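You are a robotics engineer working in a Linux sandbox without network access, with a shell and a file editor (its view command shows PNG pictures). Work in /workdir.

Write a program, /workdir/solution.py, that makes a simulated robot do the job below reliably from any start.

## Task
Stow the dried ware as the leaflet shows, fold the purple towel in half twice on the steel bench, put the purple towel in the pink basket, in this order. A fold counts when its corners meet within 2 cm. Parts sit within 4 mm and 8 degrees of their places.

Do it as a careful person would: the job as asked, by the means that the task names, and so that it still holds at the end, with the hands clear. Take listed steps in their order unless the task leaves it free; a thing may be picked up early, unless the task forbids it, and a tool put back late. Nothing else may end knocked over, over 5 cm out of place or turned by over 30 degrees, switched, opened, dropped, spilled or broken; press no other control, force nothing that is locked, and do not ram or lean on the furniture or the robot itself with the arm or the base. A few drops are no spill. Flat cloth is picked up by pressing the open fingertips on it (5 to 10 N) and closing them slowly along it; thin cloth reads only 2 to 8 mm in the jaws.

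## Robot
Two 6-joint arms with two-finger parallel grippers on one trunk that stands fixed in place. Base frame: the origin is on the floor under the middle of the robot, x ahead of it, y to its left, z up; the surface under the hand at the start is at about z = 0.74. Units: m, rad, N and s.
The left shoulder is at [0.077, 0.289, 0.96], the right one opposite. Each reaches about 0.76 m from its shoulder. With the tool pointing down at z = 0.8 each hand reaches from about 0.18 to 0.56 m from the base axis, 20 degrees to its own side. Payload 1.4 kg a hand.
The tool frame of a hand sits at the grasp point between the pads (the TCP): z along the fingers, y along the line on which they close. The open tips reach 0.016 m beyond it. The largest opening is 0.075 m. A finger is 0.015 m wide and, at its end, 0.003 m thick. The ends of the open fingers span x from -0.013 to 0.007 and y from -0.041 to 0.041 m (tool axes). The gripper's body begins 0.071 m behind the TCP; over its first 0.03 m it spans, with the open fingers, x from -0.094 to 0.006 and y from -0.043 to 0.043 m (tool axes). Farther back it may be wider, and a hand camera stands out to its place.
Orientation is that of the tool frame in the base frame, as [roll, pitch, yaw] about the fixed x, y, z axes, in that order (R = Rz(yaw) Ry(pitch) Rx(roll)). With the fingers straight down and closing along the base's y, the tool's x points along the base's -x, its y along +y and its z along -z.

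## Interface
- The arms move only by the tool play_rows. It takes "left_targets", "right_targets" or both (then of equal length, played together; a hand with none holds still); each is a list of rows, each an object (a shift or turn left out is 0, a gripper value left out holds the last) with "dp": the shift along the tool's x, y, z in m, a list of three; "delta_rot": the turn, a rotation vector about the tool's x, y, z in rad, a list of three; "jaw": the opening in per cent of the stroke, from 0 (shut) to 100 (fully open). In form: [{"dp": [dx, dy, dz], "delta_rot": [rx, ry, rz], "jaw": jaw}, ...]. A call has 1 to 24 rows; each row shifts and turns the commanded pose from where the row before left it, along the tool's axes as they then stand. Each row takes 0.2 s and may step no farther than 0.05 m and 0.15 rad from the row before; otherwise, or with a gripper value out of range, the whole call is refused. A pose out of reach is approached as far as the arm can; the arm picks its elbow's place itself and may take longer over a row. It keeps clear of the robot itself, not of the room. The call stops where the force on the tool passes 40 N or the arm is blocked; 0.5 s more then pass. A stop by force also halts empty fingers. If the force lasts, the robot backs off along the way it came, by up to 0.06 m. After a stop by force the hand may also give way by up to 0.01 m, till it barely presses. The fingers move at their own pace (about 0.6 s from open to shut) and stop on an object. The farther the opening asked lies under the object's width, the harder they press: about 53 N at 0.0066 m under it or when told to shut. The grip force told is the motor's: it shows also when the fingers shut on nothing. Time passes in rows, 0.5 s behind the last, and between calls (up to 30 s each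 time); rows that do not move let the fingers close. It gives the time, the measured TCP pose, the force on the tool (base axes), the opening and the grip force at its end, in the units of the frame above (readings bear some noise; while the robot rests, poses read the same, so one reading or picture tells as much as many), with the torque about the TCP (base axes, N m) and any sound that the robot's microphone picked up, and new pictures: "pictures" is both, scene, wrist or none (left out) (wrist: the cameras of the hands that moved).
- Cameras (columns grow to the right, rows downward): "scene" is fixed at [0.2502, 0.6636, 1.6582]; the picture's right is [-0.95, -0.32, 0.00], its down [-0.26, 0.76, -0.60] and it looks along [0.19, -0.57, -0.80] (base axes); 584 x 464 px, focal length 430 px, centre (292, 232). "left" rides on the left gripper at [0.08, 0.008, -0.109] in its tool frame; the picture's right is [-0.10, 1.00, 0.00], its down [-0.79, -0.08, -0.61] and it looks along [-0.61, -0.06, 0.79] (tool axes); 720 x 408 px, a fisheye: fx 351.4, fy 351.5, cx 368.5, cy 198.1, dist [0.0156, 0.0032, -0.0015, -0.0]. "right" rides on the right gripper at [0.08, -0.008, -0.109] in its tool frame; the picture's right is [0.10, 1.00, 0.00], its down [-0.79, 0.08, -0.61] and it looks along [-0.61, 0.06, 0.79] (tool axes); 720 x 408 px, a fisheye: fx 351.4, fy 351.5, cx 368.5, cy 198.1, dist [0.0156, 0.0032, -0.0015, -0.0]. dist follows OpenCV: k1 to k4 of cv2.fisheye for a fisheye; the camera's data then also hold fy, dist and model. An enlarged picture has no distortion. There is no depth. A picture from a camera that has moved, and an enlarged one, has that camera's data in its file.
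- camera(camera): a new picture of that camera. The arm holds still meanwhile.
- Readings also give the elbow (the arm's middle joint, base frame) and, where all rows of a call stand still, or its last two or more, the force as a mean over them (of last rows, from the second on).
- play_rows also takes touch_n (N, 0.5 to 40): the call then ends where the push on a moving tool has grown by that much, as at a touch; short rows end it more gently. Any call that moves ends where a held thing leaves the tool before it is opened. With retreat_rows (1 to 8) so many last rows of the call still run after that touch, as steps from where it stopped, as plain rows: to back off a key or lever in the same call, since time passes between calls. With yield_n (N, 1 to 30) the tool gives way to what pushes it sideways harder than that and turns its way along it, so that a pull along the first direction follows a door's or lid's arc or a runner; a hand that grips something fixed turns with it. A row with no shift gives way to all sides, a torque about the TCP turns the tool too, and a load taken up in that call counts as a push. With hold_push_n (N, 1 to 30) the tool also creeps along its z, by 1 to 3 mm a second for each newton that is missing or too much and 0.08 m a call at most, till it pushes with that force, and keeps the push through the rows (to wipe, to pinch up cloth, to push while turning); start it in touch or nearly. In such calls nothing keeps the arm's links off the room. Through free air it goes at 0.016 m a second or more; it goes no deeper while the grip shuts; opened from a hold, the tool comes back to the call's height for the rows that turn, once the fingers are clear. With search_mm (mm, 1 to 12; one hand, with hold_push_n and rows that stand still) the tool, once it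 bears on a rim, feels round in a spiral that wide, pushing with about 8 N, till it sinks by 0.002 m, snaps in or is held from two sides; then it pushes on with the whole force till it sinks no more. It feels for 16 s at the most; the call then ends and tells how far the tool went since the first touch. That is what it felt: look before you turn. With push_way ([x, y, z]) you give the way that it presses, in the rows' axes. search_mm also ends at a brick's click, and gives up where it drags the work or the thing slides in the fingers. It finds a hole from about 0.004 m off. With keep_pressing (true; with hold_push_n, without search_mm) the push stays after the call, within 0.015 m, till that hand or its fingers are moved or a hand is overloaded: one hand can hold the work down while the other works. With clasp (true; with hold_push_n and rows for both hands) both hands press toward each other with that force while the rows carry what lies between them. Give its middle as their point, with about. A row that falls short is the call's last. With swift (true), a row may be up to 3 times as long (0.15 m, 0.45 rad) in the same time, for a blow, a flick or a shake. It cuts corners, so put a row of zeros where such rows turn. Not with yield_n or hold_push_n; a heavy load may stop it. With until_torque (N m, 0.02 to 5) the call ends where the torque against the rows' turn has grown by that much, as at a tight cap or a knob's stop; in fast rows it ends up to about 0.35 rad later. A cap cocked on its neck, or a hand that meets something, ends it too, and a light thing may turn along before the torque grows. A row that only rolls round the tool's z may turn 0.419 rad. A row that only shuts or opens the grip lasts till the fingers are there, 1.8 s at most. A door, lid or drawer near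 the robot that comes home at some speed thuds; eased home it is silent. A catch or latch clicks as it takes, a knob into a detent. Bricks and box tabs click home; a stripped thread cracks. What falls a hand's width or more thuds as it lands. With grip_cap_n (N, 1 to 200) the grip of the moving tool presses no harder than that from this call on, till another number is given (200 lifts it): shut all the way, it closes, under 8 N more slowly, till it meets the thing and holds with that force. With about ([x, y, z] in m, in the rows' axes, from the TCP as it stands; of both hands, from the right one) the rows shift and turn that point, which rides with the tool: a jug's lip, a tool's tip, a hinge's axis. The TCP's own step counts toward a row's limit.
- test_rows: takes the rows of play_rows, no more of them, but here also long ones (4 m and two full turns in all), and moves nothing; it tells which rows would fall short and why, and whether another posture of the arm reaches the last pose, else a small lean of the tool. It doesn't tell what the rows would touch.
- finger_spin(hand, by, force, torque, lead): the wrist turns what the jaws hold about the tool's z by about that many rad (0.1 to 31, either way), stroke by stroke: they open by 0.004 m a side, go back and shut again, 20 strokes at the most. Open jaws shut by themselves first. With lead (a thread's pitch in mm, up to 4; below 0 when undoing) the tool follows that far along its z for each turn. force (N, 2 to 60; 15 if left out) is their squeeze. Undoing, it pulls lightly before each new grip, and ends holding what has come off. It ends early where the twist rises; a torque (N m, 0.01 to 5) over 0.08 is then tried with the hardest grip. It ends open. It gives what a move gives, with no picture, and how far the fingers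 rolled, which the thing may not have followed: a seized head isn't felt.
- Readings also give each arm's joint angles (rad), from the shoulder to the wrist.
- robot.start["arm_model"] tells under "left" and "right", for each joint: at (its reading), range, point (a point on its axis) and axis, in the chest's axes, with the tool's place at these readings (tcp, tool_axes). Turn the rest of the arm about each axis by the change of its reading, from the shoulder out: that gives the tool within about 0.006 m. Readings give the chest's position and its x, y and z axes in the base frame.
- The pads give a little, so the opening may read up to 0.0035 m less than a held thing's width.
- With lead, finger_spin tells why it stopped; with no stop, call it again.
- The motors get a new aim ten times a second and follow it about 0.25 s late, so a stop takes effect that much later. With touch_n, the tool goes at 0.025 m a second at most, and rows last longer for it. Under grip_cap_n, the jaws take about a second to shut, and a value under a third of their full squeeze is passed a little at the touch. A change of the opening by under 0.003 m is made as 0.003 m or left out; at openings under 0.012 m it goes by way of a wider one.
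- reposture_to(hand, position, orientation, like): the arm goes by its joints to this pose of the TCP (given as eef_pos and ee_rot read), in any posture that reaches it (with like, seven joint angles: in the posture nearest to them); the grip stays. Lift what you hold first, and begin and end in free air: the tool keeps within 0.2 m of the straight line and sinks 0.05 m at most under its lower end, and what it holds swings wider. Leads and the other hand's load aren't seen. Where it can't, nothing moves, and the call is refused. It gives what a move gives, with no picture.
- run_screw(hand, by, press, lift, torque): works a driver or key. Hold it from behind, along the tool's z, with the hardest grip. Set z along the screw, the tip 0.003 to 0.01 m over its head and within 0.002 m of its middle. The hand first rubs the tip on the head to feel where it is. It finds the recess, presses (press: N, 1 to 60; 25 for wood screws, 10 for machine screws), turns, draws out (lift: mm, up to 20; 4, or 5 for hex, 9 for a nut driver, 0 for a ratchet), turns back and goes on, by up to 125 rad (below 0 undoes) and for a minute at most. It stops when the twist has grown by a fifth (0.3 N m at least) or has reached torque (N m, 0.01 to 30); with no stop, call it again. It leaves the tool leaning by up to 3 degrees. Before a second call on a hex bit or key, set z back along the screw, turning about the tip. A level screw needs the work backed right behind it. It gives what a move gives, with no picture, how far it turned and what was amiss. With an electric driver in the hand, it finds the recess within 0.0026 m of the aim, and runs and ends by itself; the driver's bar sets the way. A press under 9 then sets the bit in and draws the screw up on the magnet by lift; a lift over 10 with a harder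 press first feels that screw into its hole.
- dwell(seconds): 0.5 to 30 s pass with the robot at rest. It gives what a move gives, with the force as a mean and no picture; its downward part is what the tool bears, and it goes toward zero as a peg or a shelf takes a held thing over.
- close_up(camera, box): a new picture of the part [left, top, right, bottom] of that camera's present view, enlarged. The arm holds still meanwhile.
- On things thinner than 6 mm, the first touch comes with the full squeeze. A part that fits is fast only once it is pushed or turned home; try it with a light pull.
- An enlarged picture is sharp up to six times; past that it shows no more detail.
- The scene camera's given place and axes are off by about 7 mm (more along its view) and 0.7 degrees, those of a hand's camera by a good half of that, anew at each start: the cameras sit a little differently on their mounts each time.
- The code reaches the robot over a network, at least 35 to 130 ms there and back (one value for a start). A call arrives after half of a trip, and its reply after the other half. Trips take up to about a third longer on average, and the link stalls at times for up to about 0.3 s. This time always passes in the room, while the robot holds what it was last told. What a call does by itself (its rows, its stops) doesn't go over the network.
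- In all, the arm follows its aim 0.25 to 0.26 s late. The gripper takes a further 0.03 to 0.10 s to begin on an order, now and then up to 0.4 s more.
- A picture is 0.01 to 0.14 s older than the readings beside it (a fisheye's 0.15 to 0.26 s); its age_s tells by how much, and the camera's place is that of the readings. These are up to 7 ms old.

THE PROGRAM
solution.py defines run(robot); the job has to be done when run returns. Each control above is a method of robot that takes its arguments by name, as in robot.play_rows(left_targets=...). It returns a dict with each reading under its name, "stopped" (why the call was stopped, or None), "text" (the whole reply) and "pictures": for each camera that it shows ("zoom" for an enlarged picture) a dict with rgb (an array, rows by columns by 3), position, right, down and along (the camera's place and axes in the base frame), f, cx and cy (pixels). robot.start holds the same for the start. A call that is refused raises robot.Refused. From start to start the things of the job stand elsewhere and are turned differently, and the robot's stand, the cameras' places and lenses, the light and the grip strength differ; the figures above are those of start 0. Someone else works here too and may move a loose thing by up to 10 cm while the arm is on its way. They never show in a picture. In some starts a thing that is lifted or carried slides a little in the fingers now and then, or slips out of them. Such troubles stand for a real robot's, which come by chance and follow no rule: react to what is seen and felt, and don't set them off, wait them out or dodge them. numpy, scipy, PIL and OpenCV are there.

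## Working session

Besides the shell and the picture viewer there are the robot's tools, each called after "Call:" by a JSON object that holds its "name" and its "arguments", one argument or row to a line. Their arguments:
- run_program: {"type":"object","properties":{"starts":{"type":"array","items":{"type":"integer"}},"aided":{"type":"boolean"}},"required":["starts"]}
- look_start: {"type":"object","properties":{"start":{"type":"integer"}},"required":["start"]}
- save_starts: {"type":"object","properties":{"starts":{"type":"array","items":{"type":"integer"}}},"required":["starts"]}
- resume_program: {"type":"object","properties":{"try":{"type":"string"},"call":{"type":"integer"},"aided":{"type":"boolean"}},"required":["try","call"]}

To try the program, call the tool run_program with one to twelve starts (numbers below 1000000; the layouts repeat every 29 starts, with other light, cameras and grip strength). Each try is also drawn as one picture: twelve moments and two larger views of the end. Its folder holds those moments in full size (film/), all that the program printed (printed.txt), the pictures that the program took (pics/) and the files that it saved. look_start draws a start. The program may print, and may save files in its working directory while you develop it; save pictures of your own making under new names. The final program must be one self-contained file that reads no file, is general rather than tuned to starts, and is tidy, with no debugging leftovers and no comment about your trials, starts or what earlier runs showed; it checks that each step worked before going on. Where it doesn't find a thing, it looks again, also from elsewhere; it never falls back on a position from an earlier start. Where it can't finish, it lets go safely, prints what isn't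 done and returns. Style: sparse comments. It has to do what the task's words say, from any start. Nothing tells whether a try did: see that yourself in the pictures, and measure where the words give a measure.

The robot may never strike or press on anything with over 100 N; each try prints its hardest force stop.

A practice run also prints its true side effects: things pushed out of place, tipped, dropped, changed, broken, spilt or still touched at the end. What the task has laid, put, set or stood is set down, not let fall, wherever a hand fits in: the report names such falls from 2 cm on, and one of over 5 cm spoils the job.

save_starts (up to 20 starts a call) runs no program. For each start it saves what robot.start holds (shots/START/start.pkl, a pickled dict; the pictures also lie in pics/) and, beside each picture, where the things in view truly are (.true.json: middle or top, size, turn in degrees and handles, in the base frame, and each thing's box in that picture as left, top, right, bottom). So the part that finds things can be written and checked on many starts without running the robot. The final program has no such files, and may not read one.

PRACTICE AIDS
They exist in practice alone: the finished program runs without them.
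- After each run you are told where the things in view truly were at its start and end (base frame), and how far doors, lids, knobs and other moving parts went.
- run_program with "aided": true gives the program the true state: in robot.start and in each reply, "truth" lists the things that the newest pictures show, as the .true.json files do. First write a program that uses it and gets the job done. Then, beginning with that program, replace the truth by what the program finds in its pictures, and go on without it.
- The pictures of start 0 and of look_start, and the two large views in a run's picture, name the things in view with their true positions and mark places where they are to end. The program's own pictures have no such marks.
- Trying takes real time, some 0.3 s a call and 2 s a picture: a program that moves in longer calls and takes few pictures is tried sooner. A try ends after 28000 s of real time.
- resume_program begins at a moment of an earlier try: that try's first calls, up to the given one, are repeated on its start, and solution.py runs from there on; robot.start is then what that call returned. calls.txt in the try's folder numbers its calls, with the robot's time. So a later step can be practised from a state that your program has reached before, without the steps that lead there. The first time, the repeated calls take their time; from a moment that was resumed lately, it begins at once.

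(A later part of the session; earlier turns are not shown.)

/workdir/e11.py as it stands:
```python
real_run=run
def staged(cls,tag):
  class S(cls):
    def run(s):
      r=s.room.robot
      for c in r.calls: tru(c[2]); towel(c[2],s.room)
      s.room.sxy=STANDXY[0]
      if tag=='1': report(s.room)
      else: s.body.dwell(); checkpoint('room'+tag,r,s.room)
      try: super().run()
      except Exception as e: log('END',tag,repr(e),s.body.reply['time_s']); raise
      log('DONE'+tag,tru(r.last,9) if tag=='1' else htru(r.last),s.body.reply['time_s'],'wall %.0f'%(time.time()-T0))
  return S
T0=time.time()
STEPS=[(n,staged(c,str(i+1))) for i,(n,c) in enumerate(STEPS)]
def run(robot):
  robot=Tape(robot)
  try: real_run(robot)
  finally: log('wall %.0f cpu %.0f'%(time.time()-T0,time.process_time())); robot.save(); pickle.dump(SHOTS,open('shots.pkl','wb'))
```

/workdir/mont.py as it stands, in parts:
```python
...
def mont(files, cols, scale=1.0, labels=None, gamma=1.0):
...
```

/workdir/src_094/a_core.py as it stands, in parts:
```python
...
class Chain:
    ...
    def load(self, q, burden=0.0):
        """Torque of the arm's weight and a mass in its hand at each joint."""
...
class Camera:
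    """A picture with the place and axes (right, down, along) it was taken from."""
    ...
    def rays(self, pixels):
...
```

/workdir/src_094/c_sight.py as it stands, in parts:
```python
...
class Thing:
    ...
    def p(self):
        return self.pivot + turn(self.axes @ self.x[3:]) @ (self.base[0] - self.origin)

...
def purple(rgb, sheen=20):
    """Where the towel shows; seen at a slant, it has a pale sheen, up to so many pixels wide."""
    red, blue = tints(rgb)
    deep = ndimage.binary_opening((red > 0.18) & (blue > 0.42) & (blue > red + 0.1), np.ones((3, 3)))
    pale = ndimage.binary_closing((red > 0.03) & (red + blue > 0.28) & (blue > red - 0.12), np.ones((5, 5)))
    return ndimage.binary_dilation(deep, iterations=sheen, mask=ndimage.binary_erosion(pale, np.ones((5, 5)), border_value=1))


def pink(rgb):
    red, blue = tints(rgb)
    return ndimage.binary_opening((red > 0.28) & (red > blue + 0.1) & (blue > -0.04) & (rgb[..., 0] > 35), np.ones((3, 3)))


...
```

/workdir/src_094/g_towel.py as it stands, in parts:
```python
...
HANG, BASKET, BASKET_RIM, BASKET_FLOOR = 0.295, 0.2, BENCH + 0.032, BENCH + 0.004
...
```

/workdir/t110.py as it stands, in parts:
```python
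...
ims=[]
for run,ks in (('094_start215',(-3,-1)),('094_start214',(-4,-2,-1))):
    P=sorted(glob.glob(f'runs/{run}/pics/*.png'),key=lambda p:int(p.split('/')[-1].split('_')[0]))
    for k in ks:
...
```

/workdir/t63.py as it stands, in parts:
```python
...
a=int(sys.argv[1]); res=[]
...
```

View /workdir/v/a.png

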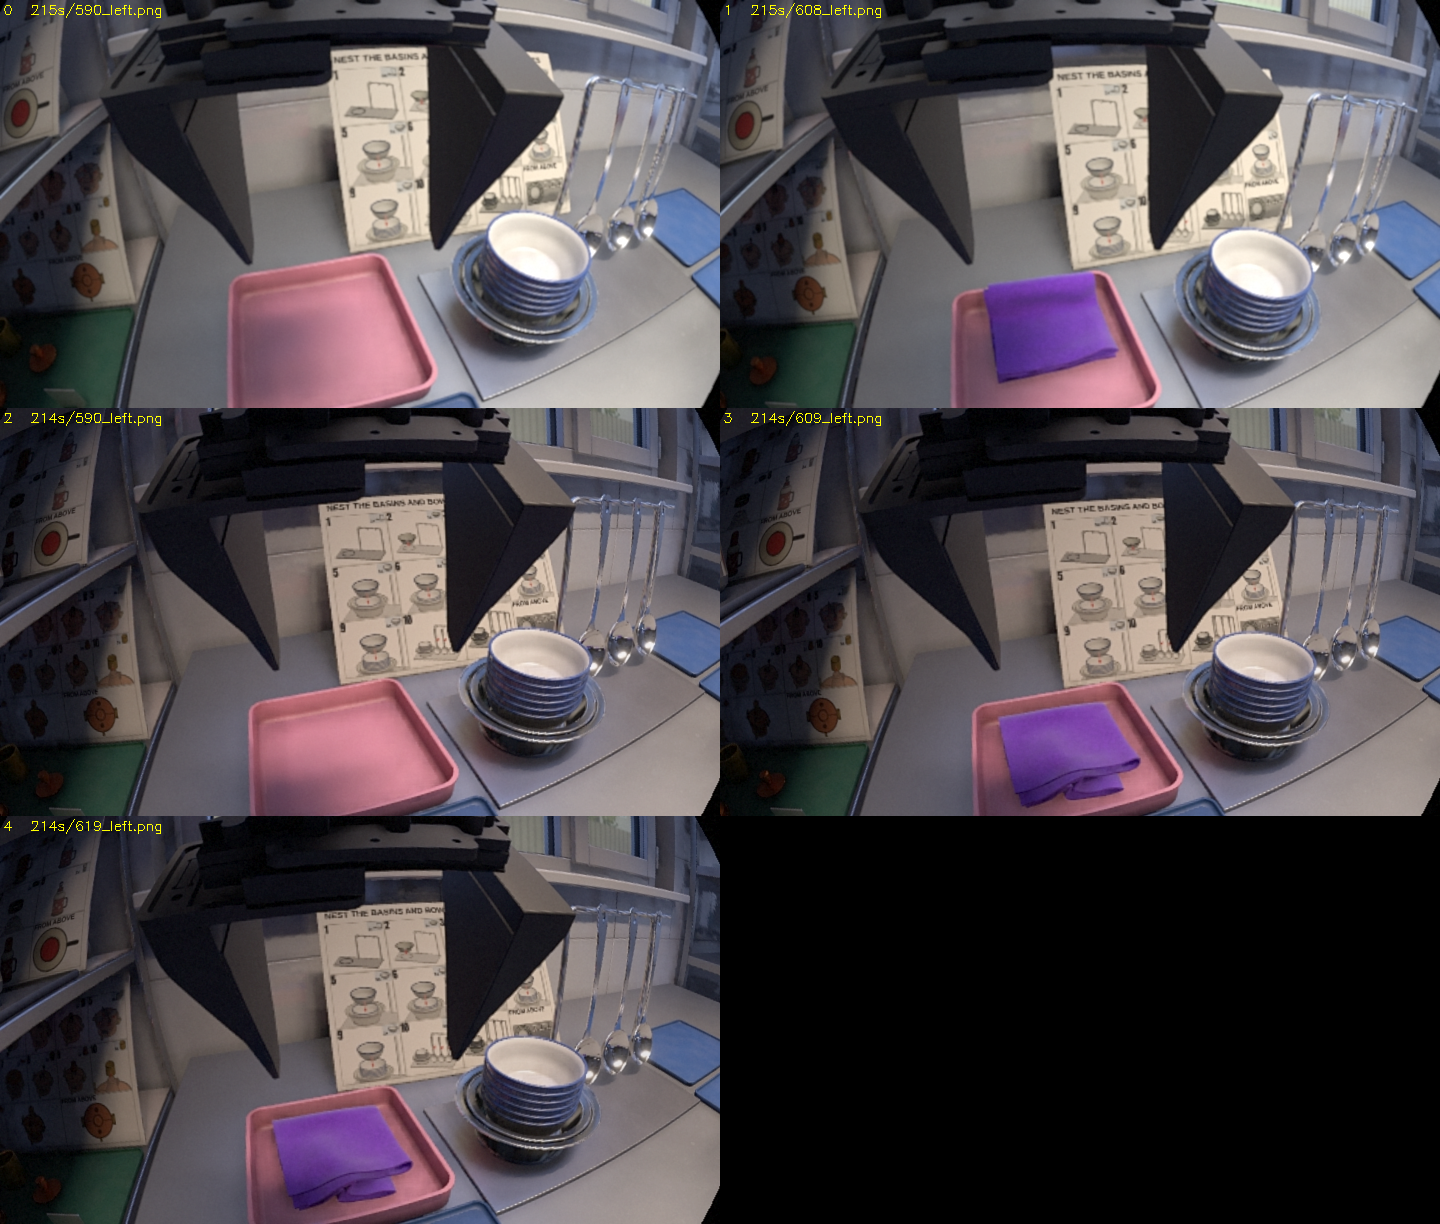

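```bash
cd /workdir && grep -n "def pink" -A12 src/c_sight.py; grep -n "def purple" -A14 src/c_sight.py; cat > t111.py <<'E'
from off import *
ims=[]
for run,ks in (('094_start215',(-3,-1)),('094_start224',(-4,-1))):
    P=sorted(glob.glob(f'runs/{run}/pics/*.png'),key=lambda p:int(p.split('/')[-1].split('_')[0]))
    for k in ks:
        im=cv2.imread(P[k]); m=pink(im[...,::-1].copy()); im[m>0]=(0,255,0); im=np.ascontiguousarray(im[::-1,::-1]); cv2.putText(im,run[-3:]+P[k][-14:],(30,14),0,.45,(0,255,255),1); ims.append(im)
cv2.imwrite('v/a.png',mont(ims,2,1))
E
python3 t111.py; grep -n "def view_of" -A32 src/*.py | cut -d- -f3- | head -60; grep -n "def look" -A28 src/d_room.py;  grep -n "def take_in" -A28 src/d_room.py
```

```text
164:def pink(rgb):
165-    red, blue = tints(rgb)
166-    return ndimage.binary_opening((red > 0.28) & (red > blue + 0.1) & (blue > -0.04) & (rgb[..., 0] > 35), np.ones((3, 3)))
167-
168-
169-def grid(*ranges):
170-    """All mixes of up to six ranges (half width, step) as rows of shift and turn."""
171-    axes = [np.arange(-round(r[0] / r[1]), round(r[0] / r[1]) + 1) * r[1] if r else [0.0] for r in ranges]
172-    return np.stack(np.meshgrid(*axes, *[[0.0]] * (6 - len(axes)), indexing="ij"), -1).reshape(-1, 6)
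173-
174-
175-def twists(p, R=np.eye(3)):
176-    """Velocity at the origin and spin for shifts along, and turns about, the axes R at p."""
156:def purple(rgb, sheen=20):
157-    """Where the towel shows; seen at a slant, it has a pale sheen, up to so many pixels wide."""
158-    red, blue = tints(rgb)
159-    deep = ndimage.binary_opening((red > 0.18) & (blue > 0.42) & (blue > red + 0.1), np.ones((3, 3)))
160-    pale = ndimage.binary_closing((red > 0.03) & (red + blue > 0.28) & (blue > red - 0.12), np.ones((5, 5)))
161-    return ndimage.binary_dilation(deep, iterations=sheen, mask=ndimage.binary_erosion(pale, np.ones((5, 5)), border_value=1))
162-
163-
164-def pink(rgb):
165-    red, blue = tints(rgb)
166-    return ndimage.binary_opening((red > 0.28) & (red > blue + 0.1) & (blue > -0.04) & (rgb[..., 0] > 35), np.ones((3, 3)))
167-
168-
169-def grid(*ranges):
170-    """All mixes of up to six ranges (half width, step) as rows of shift and turn."""
src/e_ware.py:98:    def view_of(self, arm, target, aside=0, distance=0.27):
        """Takes the hand's camera to a place from which it sees a target."""
        self.park(self.other(arm))
        for tilt in range(10, 71, 10):
            p, R = self.room.vantage(arm, target, tool(arm.azimuth(target) + aside, tilt), distance)
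            if self.ease(arm, p, R, OPEN) < 1:
                self.travel(arm, p, R, 0.93, jaw=OPEN, rest=3)
                return self.room.look(arm)
        return None

    def ease(self, arm, p, R, gap, skip=(), back=0.0, spare=0.06):
        """How well a pose suits: 0 is best, above 1 it cannot be taken."""
        reach = min(arm.spare(p, R), arm.spare(p + back * UP, R))
        if reach < spare:
            return 9.0
        fingers, body = hand_points(p, R, gap)
        wrist = p + R @ WRIST + np.outer(np.linspace(0, 0.1, 5), UP)
        room = min(self.room.clearance(fingers, skip), self.room.clearance(body) - 0.004, self.room.off_rods(wrist) - 0.088)
        inner = dist(p - 0.2 * R[:, 2], arm.foot)
        if room < 0.002 or inner < 0.13:
            return 9.0
        trunk = np.maximum(body[:, 0] - 0.15, np.abs(body[:, 1]) - 0.24).min()
        return np.dot((0.35, 0.4, 0.2, 0.9), np.maximum(0, 1 - vec(reach / 0.3, room / 0.015, inner / 0.2, trunk / 0.03)))


class Stacking(Job):
    """Nests the basins and bowls on the stand's ring."""

    def __init__(self, room):
        super().__init__(room)
        self.stack, self.upset, self.failed, self.pinch = [], [], [], None
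        self.last_seen, self.dropped = room.stand.p, False

57:    def look(self, arm, others=()):
58-        return self.take_in(self.snap(arm), others=others)
59-
60-    def locate(self, view, kind, around, span=0.14):
61-        """A vessel that is not on the list, at or near a place, as this picture shows it; or None."""
62-        seen = Thing(kind, around, spread=STANDING)
63-        if view.polish(seen, self.things) > CLEAR[kind] and seen.tilt < 3.5 and self.free(seen.p, 0.09):
64-            return seen.accepted()
65-        for _, guess in view.spot(kind, at(around, BENCH + 0.01), span, LOOSE, self.things, heights=(0.01, 0.01), most=5):
66-            seen = Thing(kind, guess.p, guess.R, ASKEW)
67-            if self.free(seen.p, 0.09) and view.polish(seen, self.things) > CLEAR[kind]:
68-                return seen.accepted()
69-        return None
70-
71-    def ground(self, p, radius):
72-        """The height of the flat support under a disc; None if the disc lies over an edge or the towel."""
73-        if len(self.cloth) and np.linalg.norm(self.cloth - p[:2], axis=1).min() < radius + 0.015:
74-            return None
75-        plates = [(t, vec(0, 0, 0), vec(0.17, 0.16), TRAY_FLOOR) for t in self.all_of(TRAY)]
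76-        for thing, middle, half, z in [*plates, (self.stand, vec(0, -0.1245, 0), vec(0.098, 0.2225), BENCH + 0.005)]:
77-            beyond = (np.abs((p - thing.p) @ thing.R - middle)[:2] - half).max()
78-            if beyond < radius + 0.004:
79-                return z if beyond < -radius - 0.012 else None
80-        return BENCH
81-
82-    def clearance(self, points, skip=()):
83-        """About how far the nearest of these points stays from the bench and what stands on it."""
84-        gaps = [points[:, 2] - BENCH - 0.008, np.maximum(points[:, 0] - 0.11, np.abs(points[:, 1]) - 0.24),
85-                self.left_bound - points[:, 1]]
44:    def take_in(self, view, doubt=0.02, others=()):
45-        """Adds a picture: finds where it was taken from, and improves the calibration by it."""
46-        view.align([t for t in self.things if t.landmark and np.linalg.norm(t.p - view.p) < 0.8], [*self.things, *others], doubt)
47-        self.mark(view, 3, others)
48-        for old in self.views[:-6] if self.fixed else ():
49-            old.shed()
50-        self.views = self.views[:self.fixed] + self.views[self.fixed:][-30:] + [view]
51-        adjust(self.views, (30, 10, 3, 1) if doubt > 0.03 else (6, 2))
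52-        self.mark(view, 2, others)
53-        adjust(self.views, (1,))
54-        view.arm.slack = view.x
55-        return view
56-
57-    def look(self, arm, others=()):
58-        return self.take_in(self.snap(arm), others=others)
59-
60-    def locate(self, view, kind, around, span=0.14):
61-        """A vessel that is not on the list, at or near a place, as this picture shows it; or None."""
62-        seen = Thing(kind, around, spread=STANDING)
63-        if view.polish(seen, self.things) > CLEAR[kind] and seen.tilt < 3.5 and self.free(seen.p, 0.09):
64-            return seen.accepted()
65-        for _, guess in view.spot(kind, at(around, BENCH + 0.01), span, LOOSE, self.things, heights=(0.01, 0.01), most=5):
66-            seen = Thing(kind, guess.p, guess.R, ASKEW)
67-            if self.free(seen.p, 0.09) and view.polish(seen, self.things) > CLEAR[kind]:
68-                return seen.accepted()
69-        return None
70-
71-    def ground(self, p, radius):
72-        """The height of the flat support under a disc; None if the disc lies over an edge or the towel."""
```

View /workdir/v/a.png

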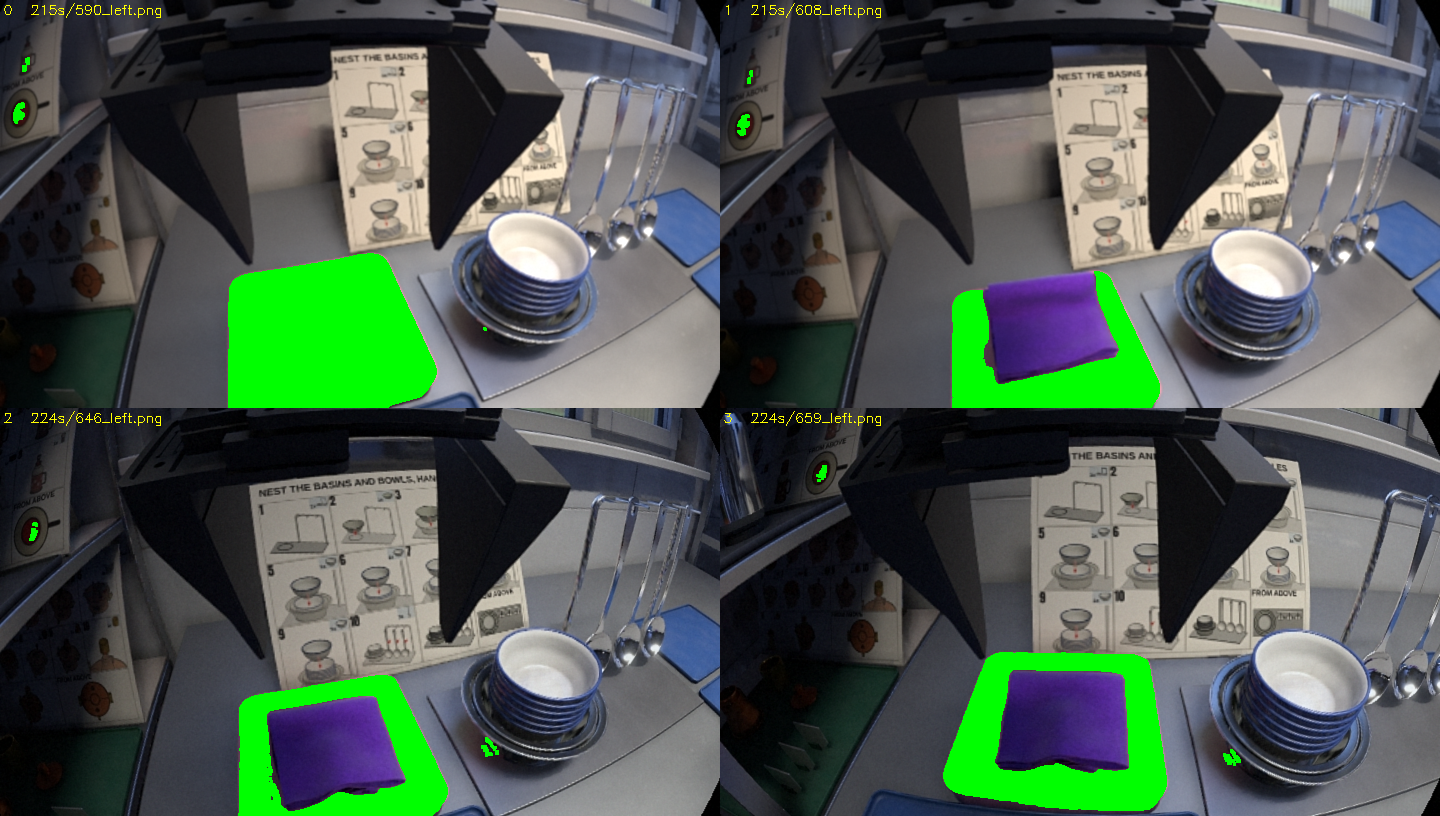

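```bash
cd /workdir && cat > t112.py <<'E'
from off import *
import re
TB={213:(.621,.184),214:(.674,.225),215:(.671,.234),216:(.678,.228),217:(.622,.177),218:(.625,.272),219:(.638,.169),220:(.621,.284),221:(.629,.174),222:(.621,.284),223:(.621,.184),224:(.671,.234)}
for s in range(213,225):
    P=sorted(glob.glob(f'runs/094_start{s}/pics/*.png'),key=lambda p:int(p.split('/')[-1].split('_')[0]))
    for p in P[-9:]:
        j=json.load(open(p[:-4]+'.json'))
        if j['position'][2]<.95 or j['position'][0]<.3 or j['along'][0]<.3 or 'left' not in p: continue
        j['rgb']=cv2.imread(p)[...,::-1].copy()
        m=pink(j['rgb']).astype(np.uint8)
        if m.sum()<3000: continue
        c=Camera(j); o=max(cv2.findContours(m,cv2.RETR_EXTERNAL,cv2.CHAIN_APPROX_NONE)[0],key=cv2.contourArea)[:,0]+.5
        r=c.rays(o); Q=c.p+r*((BASKET_RIM-c.p[2])/r[:,2:])
        print(s,p[-12:],np.round(j['position'],3),np.round(j['along'],3),j.get('age_s'),'far err %.0f'%((Q[:,0].max()-TB[s][0]-.1)*1e3),'w %.0f'%(np.ptp(Q[:,1])*1e3),'cut',(o[:,1]<2).sum())
E
python3 t112.py; grep -n "class Camera" -A50 src/c_sight.py; grep -n "def align" -A40 src/c_sight.py; grep -n "def vantage" -A16 src/d_room.py
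```

```text
213 573_left.png [0.348 0.258 1.062] [ 0.375 -0.525 -0.764] 0.171 far err 9 w 213 cut 0
213 580_left.png [0.386 0.226 1.083] [ 0.81  -0.295 -0.507] 0.16 far err 21 w 212 cut 162
213 597_left.png [0.388 0.228 1.085] [ 0.814 -0.293 -0.501] 0.179 far err 21 w 210 cut 120
213 607_left.png [0.387 0.226 1.083] [ 0.805 -0.297 -0.514] 0.177 far err 22 w 213 cut 152
214 584_left.png [0.36  0.307 1.066] [ 0.385 -0.503 -0.774] 0.176 far err 23 w 215 cut 0
214 590_left.png [0.384 0.256 1.039] [ 0.913 -0.211 -0.349] 0.193 far err 43 w 217 cut 110
214 609_left.png [0.383 0.258 1.038] [ 0.919 -0.208 -0.336] 0.191 far err 44 w 218 cut 121
214 619_left.png [0.38  0.257 1.038] [ 0.909 -0.219 -0.355] 0.165 far err 34 w 215 cut 84
215 569_left.png [0.365 0.31  1.066] [ 0.416 -0.492 -0.764] 0.223 far err 54 w 226 cut 0
215 584_left.png [0.362 0.309 1.067] [ 0.41  -0.491 -0.769] 0.218 far err 55 w 225 cut 0
215 590_left.png [0.429 0.246 1.086] [ 0.852 -0.184 -0.49 ] 0.21 far err 73 w 229 cut 163
215 608_left.png [0.43  0.249 1.086] [ 0.858 -0.186 -0.48 ] 0.224 far err 43 w 218 cut 202
216 623_left.png [0.37  0.313 1.07 ] [ 0.359 -0.469 -0.807] 0.176 far err -7 w 208 cut 0
216 629_left.png [0.384 0.256 1.04 ] [ 0.895 -0.189 -0.404] 0.181 far err -7 w 208 cut 156
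216 648_left.png [0.386 0.256 1.039] [ 0.898 -0.186 -0.398] 0.193 far err -7 w 207 cut 183
216 650_left.png [0.38  0.188 1.01 ] [ 0.915  0.057 -0.4  ] 0.177 far err -10 w 212 cut 0
216 659_left.png [0.384 0.255 1.039] [ 0.89  -0.202 -0.41 ] 0.173 far err -7 w 208 cut 146
217 605_left.png [0.355 0.255 1.071] [ 0.362 -0.45  -0.816] 0.215 far err -2 w 205 cut 0
217 612_left.png [0.392 0.22  1.088] [ 0.795 -0.242 -0.556] 0.223 far err -1 w 203 cut 162
217 614_left.png [0.378 0.166 1.056] [ 0.832 -0.027 -0.555] 0.216 far err 5 w 208 cut 0
217 633_left.png [0.389 0.224 1.088] [ 0.799 -0.244 -0.55 ] 0.222 far err -2 w 201 cut 152
217 642_left.png [0.388 0.221 1.089] [ 0.789 -0.244 -0.563] 0.21 far err -0 w 204 cut 144
218 654_left.png [0.382 0.284 1.084] [ 0.848 -0.149 -0.509] 0.24 far err 37 w 218 cut 184
218 656_left.png [0.382 0.227 1.054] [ 0.856  0.066 -0.513] 0.235 far err 35 w 219 cut 82
218 675_left.png [0.382 0.285 1.085] [ 0.852 -0.146 -0.503] 0.235 far err 35 w 218 cut 196
218 677_left.png [0.383 0.224 1.056] [ 0.855  0.066 -0.515] 0.223 far err 34 w 219 cut 105
218 686_left.png [0.383 0.284 1.085] [ 0.844 -0.155 -0.514] 0.223 far err 37 w 218 cut 189
218 688_left.png [0.381 0.225 1.055] [ 0.855  0.068 -0.514] 0.231 far err 32 w 219 cut 82
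219 610_left.png [0.358 0.258 1.068] [ 0.388 -0.477 -0.789] 0.198 far err -47 w 201 cut 0
219 617_left.png [0.394 0.223 1.09 ] [ 0.765 -0.237 -0.599] 0.216 far err -38 w 204 cut 111
219 635_left.png [0.398 0.225 1.09 ] [ 0.76  -0.241 -0.603] 0.198 far err -35 w 206 cut 112
219 645_left.png [0.396 0.223 1.09 ] [ 0.769 -0.244 -0.592] 0.213 far err -11 w 212 cut 85
220 609_left.png [0.382 0.287 1.088] [ 0.834 -0.148 -0.532] 0.171 far err 18 w 217 cut 203
220 611_left.png [0.386 0.234 1.056] [ 0.837  0.086 -0.54 ] 0.173 far err 16 w 219 cut 113
220 629_left.png [0.382 0.286 1.088] [ 0.836 -0.15  -0.528] 0.168 far err 18 w 217 cut 205
220 631_left.png [0.386 0.233 1.056] [ 0.839  0.087 -0.538] 0.186 far err 16 w 219 cut 118
220 641_left.png [0.384 0.286 1.086] [ 0.827 -0.16  -0.54 ] 0.17 far err 20 w 217 cut 201
220 643_left.png [0.384 0.234 1.056] [ 0.839  0.092 -0.536] 0.155 far err 15 w 219 cut 106
221 602_left.png [0.355 0.258 1.07 ] [ 0.354 -0.496 -0.793] 0.198 far err -28 w 201 cut 0
221 608_left.png [0.394 0.226 1.09 ] [ 0.768 -0.27  -0.581] 0.206 far err -20 w 204 cut 145
221 627_left.png [0.393 0.229 1.09 ] [ 0.773 -0.27  -0.574] 0.197 far err -23 w 200 cut 148
221 636_left.png [0.393 0.227 1.088] [ 0.77  -0.272 -0.576] 0.195 far err 3 w 212 cut 103
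222 588_left.png [0.375 0.279 1.084] [ 0.877 -0.112 -0.468] 0.17 far err 52 w 217 cut 199
222 590_left.png [0.379 0.226 1.055] [ 0.874  0.116 -0.472] 0.151 far err 52 w 218 cut 115
222 609_left.png [0.376 0.279 1.085] [ 0.876 -0.117 -0.468] 0.171 far err 51 w 216 cut 198
222 611_left.png [0.377 0.225 1.054] [ 0.875  0.117 -0.47 ] 0.176 far err 50 w 221 cut 107
222 621_left.png [0.376 0.279 1.085] [ 0.867 -0.131 -0.481] 0.167 far err 52 w 217 cut 195
222 623_left.png [0.378 0.227 1.054] [ 0.873  0.119 -0.474] 0.169 far err 50 w 219 cut 98
223 615_left.png [0.369 0.234 1.068] [ 0.374 -0.494 -0.785] 0.202 far err -6 w 203 cut 0
223 621_left.png [0.388 0.227 1.087] [ 0.801 -0.264 -0.537] 0.195 far err -1 w 202 cut 164
223 623_left.png [0.377 0.174 1.054] [ 0.834 -0.038 -0.55 ] 0.183 far err 4 w 204 cut 0
223 642_left.png [0.39  0.223 1.088] [ 0.8   -0.27  -0.536] 0.214 far err -2 w 202 cut 151
223 651_left.png [0.388 0.224 1.086] [ 0.795 -0.271 -0.543] 0.196 far err -0 w 203 cut 153
224 625_left.png [0.43  0.249 1.085] [ 0.853 -0.18  -0.49 ] 0.173 far err 47 w 219 cut 179
224 627_left.png [0.426 0.196 1.054] [ 0.863  0.054 -0.502] 0.176 far err 43 w 217 cut 12
224 646_left.png [0.43  0.248 1.085] [ 0.858 -0.177 -0.483] 0.195 far err 41 w 218 cut 197
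224 648_left.png [0.426 0.195 1.057] [ 0.863  0.054 -0.503] 0.198 far err 43 w 217 cut 21
224 657_left.png [0.43  0.247 1.083] [ 0.848 -0.183 -0.498] 0.182 far err 45 w 219 cut 170
224 659_left.png [0.425 0.195 1.054] [ 0.861  0.058 -0.505] 0.179 far err 44 w 218 cut 0
405:    def align(self, things, others, doubt):
406-        """Turns the camera, by up to doubt (rad), till known things lie on their edges."""
407-        parts = []
408-        for thing in things:
409-            rows = self.visible(thing, others)
410-            P, T = self.edges(thing, rows)
411-            parts.append(np.c_[P - self.p, T, rows[:, 6:9], np.zeros(len(P))])
412-        rows = np.concatenate(parts + [np.zeros((0, 10))])
413-        if len(rows) < 20:
414-            return
415-        whole = Thing(Kind("all", rows), self.p, spread=np.r_[[0.2 * doubt] * 3, [doubt] * 3])
416-        trials = grid(None, None, None, *[(doubt, 0.012)] * 3)
417-        score = self.votes(whole, trials, 4, 120, 0.8) * (1 - 0.05 * (trials ** 2).sum(1) / doubt ** 2)
418-        whole.x = trials[score.argmax()].copy()
419-        self.fit(whole, (8, 5, 3, 2) if doubt > 0.03 else (5, 3, 2))
420-        self.p, self.R = self.p - whole.R.T @ whole.x[:3], whole.R.T @ self.R
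421-
422-
423-FINGERS = Kind("fingers", None)
424-
425-
426-def adjust(views, scales=(1.0, 1.0)):
427-    """Fits the arms' calibrations and the things' places to all traced edges at once."""
428-    blocks = list(dict.fromkeys([b for view in views for b in (view.arm, view, *view.marks)]))
429-    ends = np.cumsum([len(b.x) for b in blocks])
430-    index = {b: np.arange(end - len(b.x), end) for b, end in zip(blocks, ends)}
431-    for scale in scales:
432-        H = np.eye(ends[-1])
433-        g = np.concatenate([(b.x - b.mean) / b.spread for b in blocks])
434-        for view in views:
435-            view.update()
436-            for thing, marks in view.marks.items():
437-                A, b = view.normal_equations(thing, marks, scale)
438-                T = np.c_[-view.twists, thing.twists] * np.r_[view.arm.spread, view.spread, thing.spread]
439-                if thing.kind is FINGERS:
440-                    T[:, :11] = T[:, 17:] = 0
441-                i = np.r_[index[view.arm], index[view], index[thing]]
442-                H[np.ix_(i, i)] += T.T @ A @ T
443-                g[i] += T.T @ b
444-        step = np.linalg.solve(H, g)
445-        for b in blocks:
198:    def vantage(self, arm, target, R, distance=0.3, above=20):
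199-        """A hand's pose from which its camera sees the target just over the fingertips."""
200-        ray = vec(-np.sin(np.radians(38 - above)), 0, np.cos(np.radians(38 - above)))
201-        return target - R @ (arm.mount[0] + distance * ray), R
202-
203-    def seek(self, kind, around, span, least, views=None, **search):
204-        """Adds a thing if the pictures so far show it clearly."""
205-        thing, share = self.vote(views or self.views, kind, around, span, **search)
206-        if share < least:
207-            return None
208-        self.things.append(thing)
209-        self.settle()
210-        return thing
211-
212-    def ware_middles(self):
213-        """For each arm that has ware on its side: the middle of that ware."""
214-        places = {arm: [t.p for t in self.things if t.kind.discs and t.p[1] * arm.sign > 0] for arm in self.body.arms}
```

```bash
cd /workdir && cat > t113.py <<'E'
from off import *
ims=[]
run=sys.argv[1]
P=sorted(glob.glob(f'runs/{run}/pics/*.png'),key=lambda p:int(p.split('/')[-1].split('_')[0]))
for p in P[int(sys.argv[2]):int(sys.argv[3])]:
    im=cv2.imread(p); m=purple(im[...,::-1].copy())
    if m.sum()<500: continue
    ys,xs=np.nonzero(m); cx,cy=int(np.median(xs)),int(np.median(ys)); x0=int(np.clip(cx-170,0,720-340)); y0=int(np.clip(cy-140,0,408-280))
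    im=im[y0:y0+280,x0:x0+340][::-1,::-1]; im=np.ascontiguousarray((255*(im/255.)**.7).astype(np.uint8)); cv2.putText(im,p.split('/')[-1],(30,14),0,.45,(0,255,255),1); ims.append(im)
cv2.imwrite('v/a.png',mont(ims,4,1))
E
python3 t113.py 094_start214 -21 -1; sed -n 1,200p src/b_arm.py | grep -n "class Arm" -A95; grep -n "landmark" src/*.py
```

```text
3:class Arm:
4-    """One arm. All poses given to it and read from it are true ones, by its calibration."""
5-
6-    # Joint offsets, shift and lean of the foot, shift and turn of the camera on its mount, sag per N m.
7-    MEAN = np.radians(np.r_[0, -0.4, np.zeros(8), -0.7, np.zeros(6), 0.075, 0.14, 0.45])
8-    SPREAD = np.r_[[0.01, 0.017, 0.017, 0.05, 0.04, 0.06], [0.015] * 3, [0.005] * 2, [0.004] * 3, [0.005] * 3,
9-                   np.radians([0.03, 0.06, 0.2])]
10-    GIVE = sorted(product(range(0, 50, 2), range(-15, 16, 5)), key=lambda give: give[0] + 2.1 * abs(give[1]))
11-
12-    def __init__(self, robot, side):
13-        self.robot, self.side = robot, side
14-        self.chain = Chain(side, robot.start)
15-        self.sign = self.chain.sign
16-        self.foot = self.chain.origin + Chain.AXIS_AT[0]
17-        self.x, self.mean, self.spread = self.MEAN.copy(), self.MEAN, self.SPREAD
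18-        self.slack = np.zeros(6)
19-        self.burden = 0.0
20-        self.reply = robot.start
21-        self.aim = self.read_pose()
22-        cam = Camera(robot.start["pictures"][side])
23-        self.mount = self.aim[1].T @ (cam.p - self.aim[0]), self.aim[1].T @ cam.R
24-
25-    def read_pose(self):
26-        return (np.array(self.reply[self.side + "_eef_pos"], float),
27-                Rotation.from_euler("xyz", self.reply[self.side + "_ee_rot"]).as_matrix())
28-
29-    @property
30-    def q(self):
31-        return np.delete(np.array(self.reply[self.side + "_joint angles"], float), 2)
32-
33-    @property
34-    def gap(self):
35-        return self.reply[self.side + "_finger_gap"]
36-
37-    @property
38-    def pose(self):
39-        return self.true_pose(self.q)
40-
41-    @property
42-    def p(self):
43-        return self.pose[0]
44-
45-    @property
46-    def R(self):
47-        return self.pose[1]
48-
49-    def bent(self, load, slack):
50-        return self.x[:6] + np.r_[0, self.x[17:20], 0, 0] * load + slack
51-
52-    def lean(self):
53-        return turn(np.r_[self.x[9:11], 0])
54-
55-    def placed(self, p, R):
56-        """From the chain's frame to the room."""
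57-        lean = self.lean()
58-        return self.foot + self.x[6:9] + (p - self.foot) @ lean.T, lean @ R
59-
60-    def true_pose(self, q):
61-        return self.placed(*self.chain.pose(q + self.bent(self.chain.load(q, self.burden), self.slack)))
62-
63-    def camera_in_hand(self):
64-        return self.mount[0] + self.x[11:14], turn(self.x[14:17]) @ self.mount[1]
65-
66-    def solve(self, p, R):
67-        """Motor angles for a true pose, and the room (rad) left to the limits."""
68-        lean = self.lean()
69-        q, stretch = self.chain.solve(self.foot + (p - self.foot - self.x[6:9]) @ lean, lean.T @ R)
70-        q = q - self.bent(self.chain.load(q, self.burden), self.slack)
71-        return q, min((q - self.chain.range[:, 0]).min(), (self.chain.range[:, 1] - q).min(), stretch)
72-
73-    def spare(self, p, R):
74-        return self.solve(p, R)[1]
75-
76-    def goal(self):
77-        """The true pose that the present command stands for."""
78-        return self.true_pose(self.chain.solve(*self.aim)[0])
79-
80-    def azimuth(self, p):
81-        return bearing(np.asarray(p, float)[:2] - self.foot[:2])
82-
83-    def leaned(self, p, R, spare=0.03):
84-        """The pose, leaned outward and rolled no more than its reach needs."""
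85-        axis = np.cross(heading(self.azimuth(p)), UP)
86-        for lean, roll in self.GIVE:
87-            axes = about(axis, lean) @ R @ about(UP, roll)
88-            if self.spare(p, axes) > spare:
89-                return p, axes
90-        raise OutOfReach(f"the {self.side} hand cannot reach {np.round(p, 3)}")
91-
92-    def midway(self, a, b):
93-        """The pose halfway between two, turned the way round that the wrist can go."""
94-        return (a[0] + b[0]) / 2, self.true_pose((self.solve(*a)[0] + self.solve(*b)[0]) / 2)[1]
95-
96-    def row_to(self, aim, jaw=None):
97-        (p0, R0), (p1, R1) = self.aim, aim
98-        self.aim = aim
src/c_sight.py:114:        self.kind, self.outline, self.landmark = kind, kind.outline, True
src/d_room.py:20:    """What the cameras have shown: things that stand still serve as landmarks for the arms' calibration."""
src/d_room.py:38:            if thing.landmark and np.linalg.norm(thing.p - view.p) < 0.8:
src/d_room.py:46:        view.align([t for t in self.things if t.landmark and np.linalg.norm(t.p - view.p) < 0.8], [*self.things, *others], doubt)
src/e_ware.py:294:        thing.landmark = False
src/f_ladles.py:26:        ladle.landmark = False
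```

View /workdir/v/a.png

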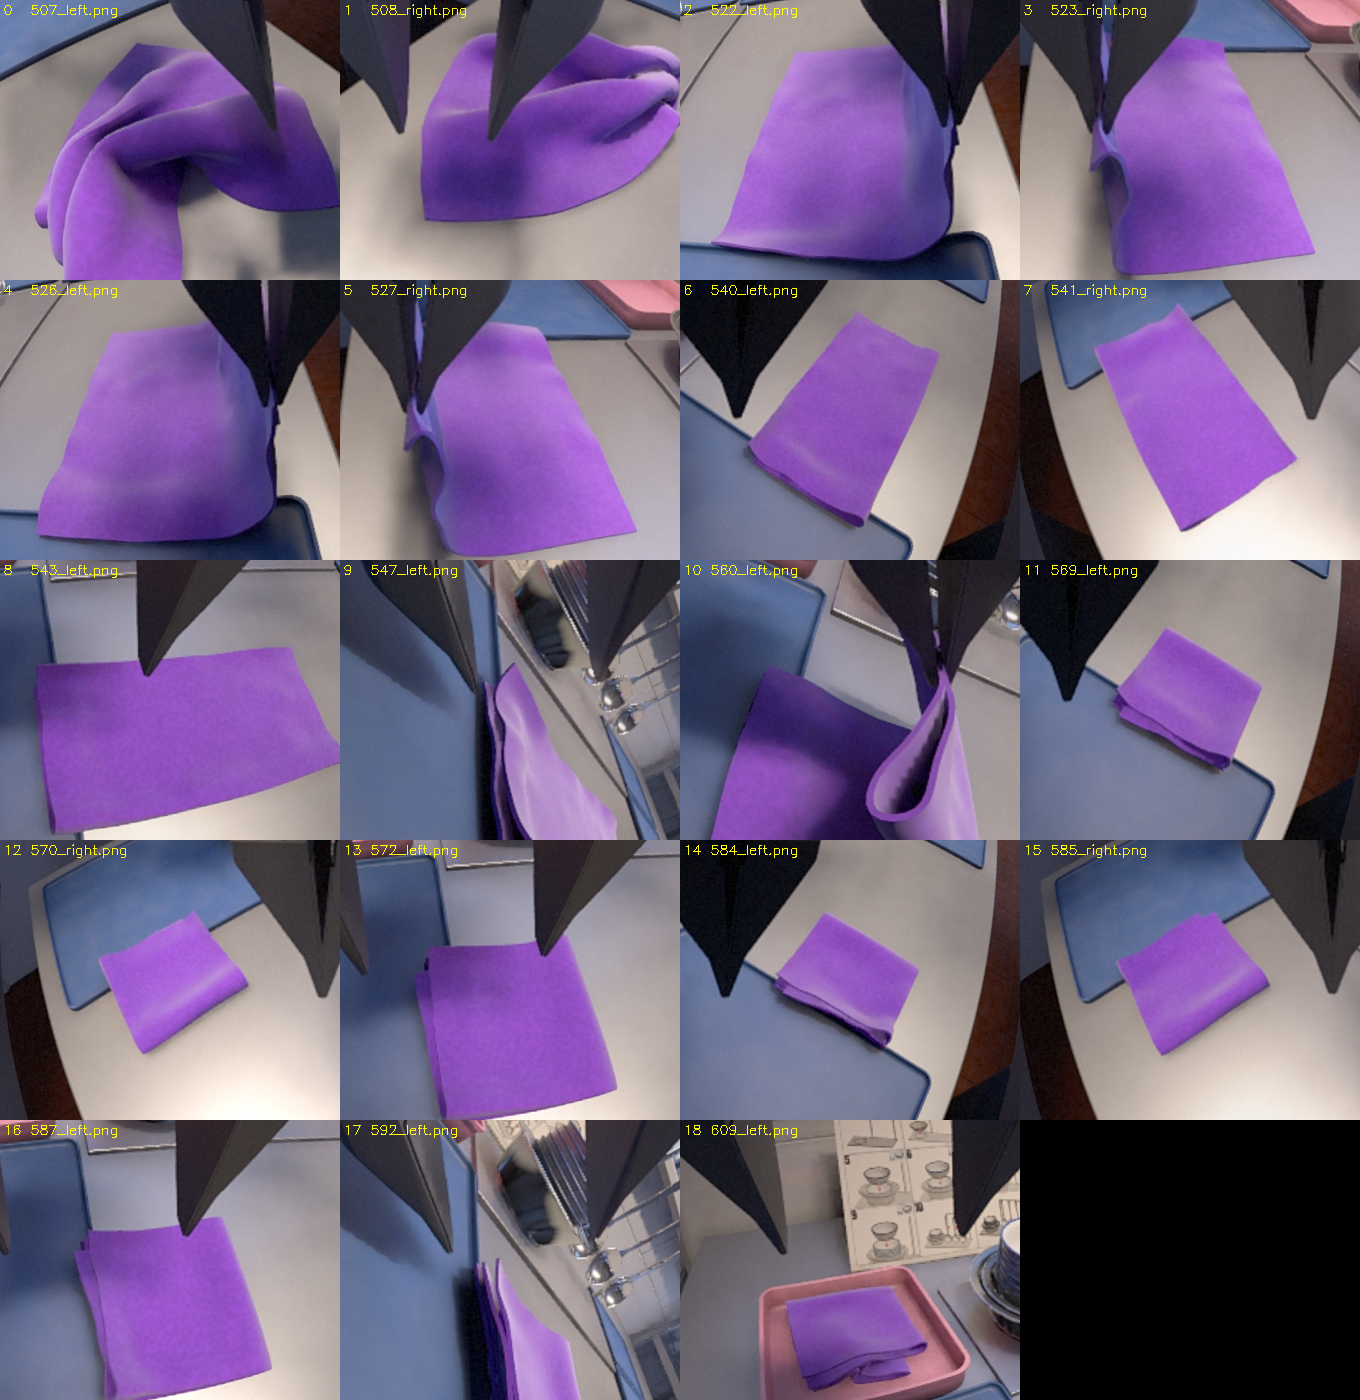

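```bash
cd /workdir && grep -n "def keep" -A22 src/dev.py; ls runs | tail -50 | tr '\n' ' '; ls runs/090_start189 | head -40; grep -n "class View" -A40 src/c_sight.py; sed -n 18,44p src/d_room.py; grep -n "view_of(" src/*.py; grep -n "take_in(" src/*.py
```

```text
99:def keep(tag,job,views,shape):
100-    c=tlog(tag,job.room.robot.last,job.room) if tag=='see' else towel(job.room.robot.last,job.room)[0]
101-    if tag=='see' and c is not None: log('   GAPS',gaps(c))
102-    SHOTS.append([dict(tag=tag,data=dict(v.data,rgb=cv2.imencode('.png',v.rgb)[1]),p=v.p,R=v.R,hand=v.hand,gap=v.gap,truth=c,around=shape and shape.middle) for v in views])
103-def gaps(c):
104-    d=np.linalg.norm((c[:,None]-c)[...,:2],axis=2)
105-    return ' '.join('%s%s(%.0f %.0f %.0f)'%('ABCD'[i],'ABCD'[j],*((c[j]-c[i])*1e3)) for i in range(4) for j in range(i+1,4) if d[i,j]<.07)
106-def rel(tag,p,job,way,across,which):
107-    c=towel(job.room.robot.last,job.room)[0]
108-    if c is not None: log('   REL',tag,' '.join('%s(%.0f %.0f %.0f)'%(k,(c['ABCD'.index(k)]-p)@way*1e3,(c['ABCD'.index(k)]-p)@across*1e3,(c['ABCD'.index(k)][2]-.74)*1e3) for k in which))
109-def own(job,facing):
110-    c,t=towel(job.room.robot.last,job.room); R=about(UP,-facing-90)
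111-    return t and ' '.join('%s(%.0f %.0f %.0f)'%('ABCD'[j],*(R@(c[j]-c[0])*1e3)) for j in (1,2,3))+' top %.0f MAX %.0f'%((t['top_z']-.74)*1e3,np.linalg.norm(c[:,None]-c,axis=2).max()*1e3)
112-def peek(job,arm,P,az,tilt,distance=.16,w=150):
113-    "a close side view of a place"
114-    p,R=job.room.vantage(arm,P,tool(az,tilt),distance,28)
115-    job.travel(arm,p,R,.86,jaw=OPEN,rest=3); v=job.room.snap(arm); u=v.project(P); h=w
116-    x,y=np.clip(u[0],w/2,720-w/2),np.clip(u[1],h/2,408-h/2)
117-    return job.room.robot.close_up(camera=arm.side,box=[int(x-w/2),int(y-h/2),int(x+w/2),int(y+h/2)])
118-def ytru(rep,thing):
119-    T=[t for t in rep.get('truth',[]) if ('bowl' in t['name'] or 'basin' in t['name'])]
120-    if not T or thing.kind is LADLE: return ''
121-    t=min(T,key=lambda t:np.linalg.norm(vec(*t['centre'])-thing.point(0,0,.027)))
090_start193 090_start194 090_start195 090_start196 090_start197 090_start198 090_start199 090_start200 091_start201 091_start202 091_start203 091_start204 091_start205 091_start206 091_start207 091_start208 091_start209 091_start210 091_start211 091_start212 092_start130 092_start132 092_start170 092_start173 092_start177 092_start182 092_start189 092_start199 092_start210 093_start132 093_start170 093_start173 093_start177 093_start182 093_start189 093_start198 093_start199 093_start210 094_start213 094_start214 094_start215 094_start216 094_start217 094_start218 094_start219 094_start220 094_start221 094_start222 094_start223 094_start224 calls.txt
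film
film.png
log.txt
pics
printed.txt
room2.ck
room3.ck
shots.pkl
solution.py
tape.pkl
180:class View(Camera):
181-    """A hand's picture; x is the slack in the arm's joints when it was taken."""
182-
183-    SLACK = np.radians([0.12, 0.1, 0.12, 0.2, 0.15, 0.15])
184-
185-    def __init__(self, data, arm):
186-        super().__init__(data)
187-        self.arm, self.q, self.gap = arm, arm.q, arm.gap
188-        self.load = arm.chain.load(self.q, arm.burden)
189-        self.x, self.mean, self.spread = np.zeros(6), np.zeros(6), self.SLACK
190-        self.zoom = self.f[0] / 351
191-        self.grain = max(1.0, self.zoom / 2)
192-        self.image = cv2.GaussianBlur(self.rgb.astype(np.float32), (0, 0), 0.7 * self.grain)
193-        self.marks, self.maps = {}, {}
194-        self.update()
195-        self.mask()
196-
197-    def update(self):
198-        arm = self.arm
199-        frames = arm.chain.frames(self.q + arm.bent(self.load, self.x))
200-        t, R = frames[-1]
201-        self.hand = p, R = arm.placed(t + R @ Chain.TCP_AT, R @ Chain.TCP_AXES)
202-        mp, mR = arm.camera_in_hand()
203-        self.p, self.R = p + R @ mp, R @ mR
204-        points, axes = arm.placed(np.array([t + r @ c for (t, r), c in zip(frames, Chain.AXIS_AT)]),
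205-                                  np.array([r @ a for (_, r), a in zip(frames, arm.chain.axes)]).T)
206-        joints = np.r_[np.cross(points, axes.T).T, axes]
207-        self.twists = np.c_[joints, twists(arm.foot + arm.x[6:9])[:, :5], twists(self.p, R),
208-                            joints[:, 1:4] * self.load[1:4], joints]
209-
210-    def mask(self, margin=4):
211-        """Works out which pixels the gripper leaves clear."""
212-        clear = np.ones(self.rgb.shape[:2], np.uint8)
213-        for hull in [(FINGER_HULL + vec(0, self.gap / 2, 0)) * (1, s, 1) for s in (1, -1)] + [PALM_HULL]:
214-            points = np.concatenate([(hull[:, None] * t + hull * (1 - t)).reshape(-1, 3) for t in (0.25, 0.5, 1)])
215-            pixels = self.project(self.hand[0] + points @ self.hand[1].T).clip(-5000, 5000)
216-            cv2.fillConvexPoly(clear, cv2.convexHull(pixels.astype(np.int32)), 0)
217-        if self.dist is not None:
218-            rows, columns = np.indices(clear.shape)
219-            clear[np.hypot(columns - self.centre[0], rows - self.centre[1]) > 385] = 0
220-        self.room = cv2.distanceTransform(np.pad(clear, 1), cv2.DIST_L2, 3)[1:-1, 1:-1] / self.zoom - margin

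class Room:
    """What the cameras have shown: things that stand still serve as landmarks for the arms' calibration."""

    def __init__(self, body):
        self.body, self.robot = body, body.robot
        self.views, self.things = [], []
        self.fixed, self.stand, self.left_bound = 0, None, np.inf
        self.cloth = np.zeros((0, 2))

    def all_of(self, kind):
        return [t for t in self.things if t.kind is kind]

    def snap(self, arm):
        return View(self.robot.camera(camera=arm.side)["pictures"][arm.side], arm)

    def mark(self, view, reach, others=()):
        others = [*self.things, *others]
        for thing in self.things:
            view.marks.pop(thing, None)
            if thing.landmark and np.linalg.norm(thing.p - view.p) < 0.8:
                marks, count = view.trace(thing, reach, others)
                close = (np.abs(view.misfit(thing, marks)[0]) < 0.5 * reach).sum()
                if close >= max(8, 0.45 * count):
                    view.marks[thing] = marks

    def take_in(self, view, doubt=0.02, others=()):
src/e_ware.py:98:    def view_of(self, arm, target, aside=0, distance=0.27):
src/e_ware.py:391:            view = self.view_of(self.nearest_arm(place), at(place, BENCH + 0.04), aside)
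src/f_ladles.py:91:        room, view = self.room, self.view_of(self.arm, at(place, BENCH + 0.01), aside, 0.29)
src/g_towel.py:430:                    views += filter(None, [self.view_of(arm, place, aside, 0.4)])
src/d_room.py:44:    def take_in(self, view, doubt=0.02, others=()):
src/d_room.py:58:        return self.take_in(self.snap(arm), others=others)
src/d_room.py:116:            self.take_in(view, (0.08, 0.06, 0.045)[min(count, 3) - 1])
src/f_ladles.py:218:            view = self.room.take_in(self.room.snap(self.arm), doubt)
src/f_ladles.py:370:            self.room.take_in(self.room.snap(self.arm), doubt)
src/g_towel.py:379:        _, corner, edge = self.edges(self.room.take_in(view), x - 0.02, x - inset)
```

```bash
cd /workdir && grep -n "ck" src/dev.py e11.py | head -20; grep -n "def save_ck\|def load_ck\|def checkpoint" -A14 src/dev.py; grep -ln "room3.ck" t*.py e*.py; nproc
```

```text
src/dev.py:2:import pickle, os, time
src/dev.py:21:    def save(s): pickle.dump((s.start,s.calls),open('tape.pkl','wb'))
src/dev.py:48:def checkpoint(name,robot,obj):
src/dev.py:53:    class P(pickle.Pickler):
src/dev.py:58:    P(open(name+'.ck','wb')).dump(obj); log('checkpoint',name,len(robot.calls))
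src/dev.py:61:    class U(pickle.Unpickler):
src/dev.py:123:def quick(room):
src/dev.py:125:    st=Stacking(room); b=room.body; arm=b.left; st.park(b.right); st.look_at_ring(arm,24,-90)
src/dev.py:142:        log('quick',e); st.withdraw(arm); b.anchor([arm])
e11.py:9:      else: s.body.dwell(); checkpoint('room'+tag,r,s.room)
e11.py:19:  finally: log('wall %.0f cpu %.0f'%(time.time()-T0,time.process_time())); robot.save(); pickle.dump(SHOTS,open('shots.pkl','wb'))
48:def checkpoint(name,robot,obj):
49-    room=obj if isinstance(obj,Room) else obj.room; r=room.robot
50-    room.robot=room.body.robot=room.body.left.robot=room.body.right.robot=None
51-    for v in room.views: v.shed()
52-    import types,sys
53-    class P(pickle.Pickler):
54-        def persistent_id(s,o):
55-            if isinstance(o,(type,Kind)):
56-                for k,v in G.items():
57-                    if v is o: return k
58-    P(open(name+'.ck','wb')).dump(obj); log('checkpoint',name,len(robot.calls))
59-    room.robot=room.body.robot=room.body.left.robot=room.body.right.robot=r
60-def restore(path,robot):
61-    class U(pickle.Unpickler):
62-        def persistent_load(s,k): return G[k]
2
```

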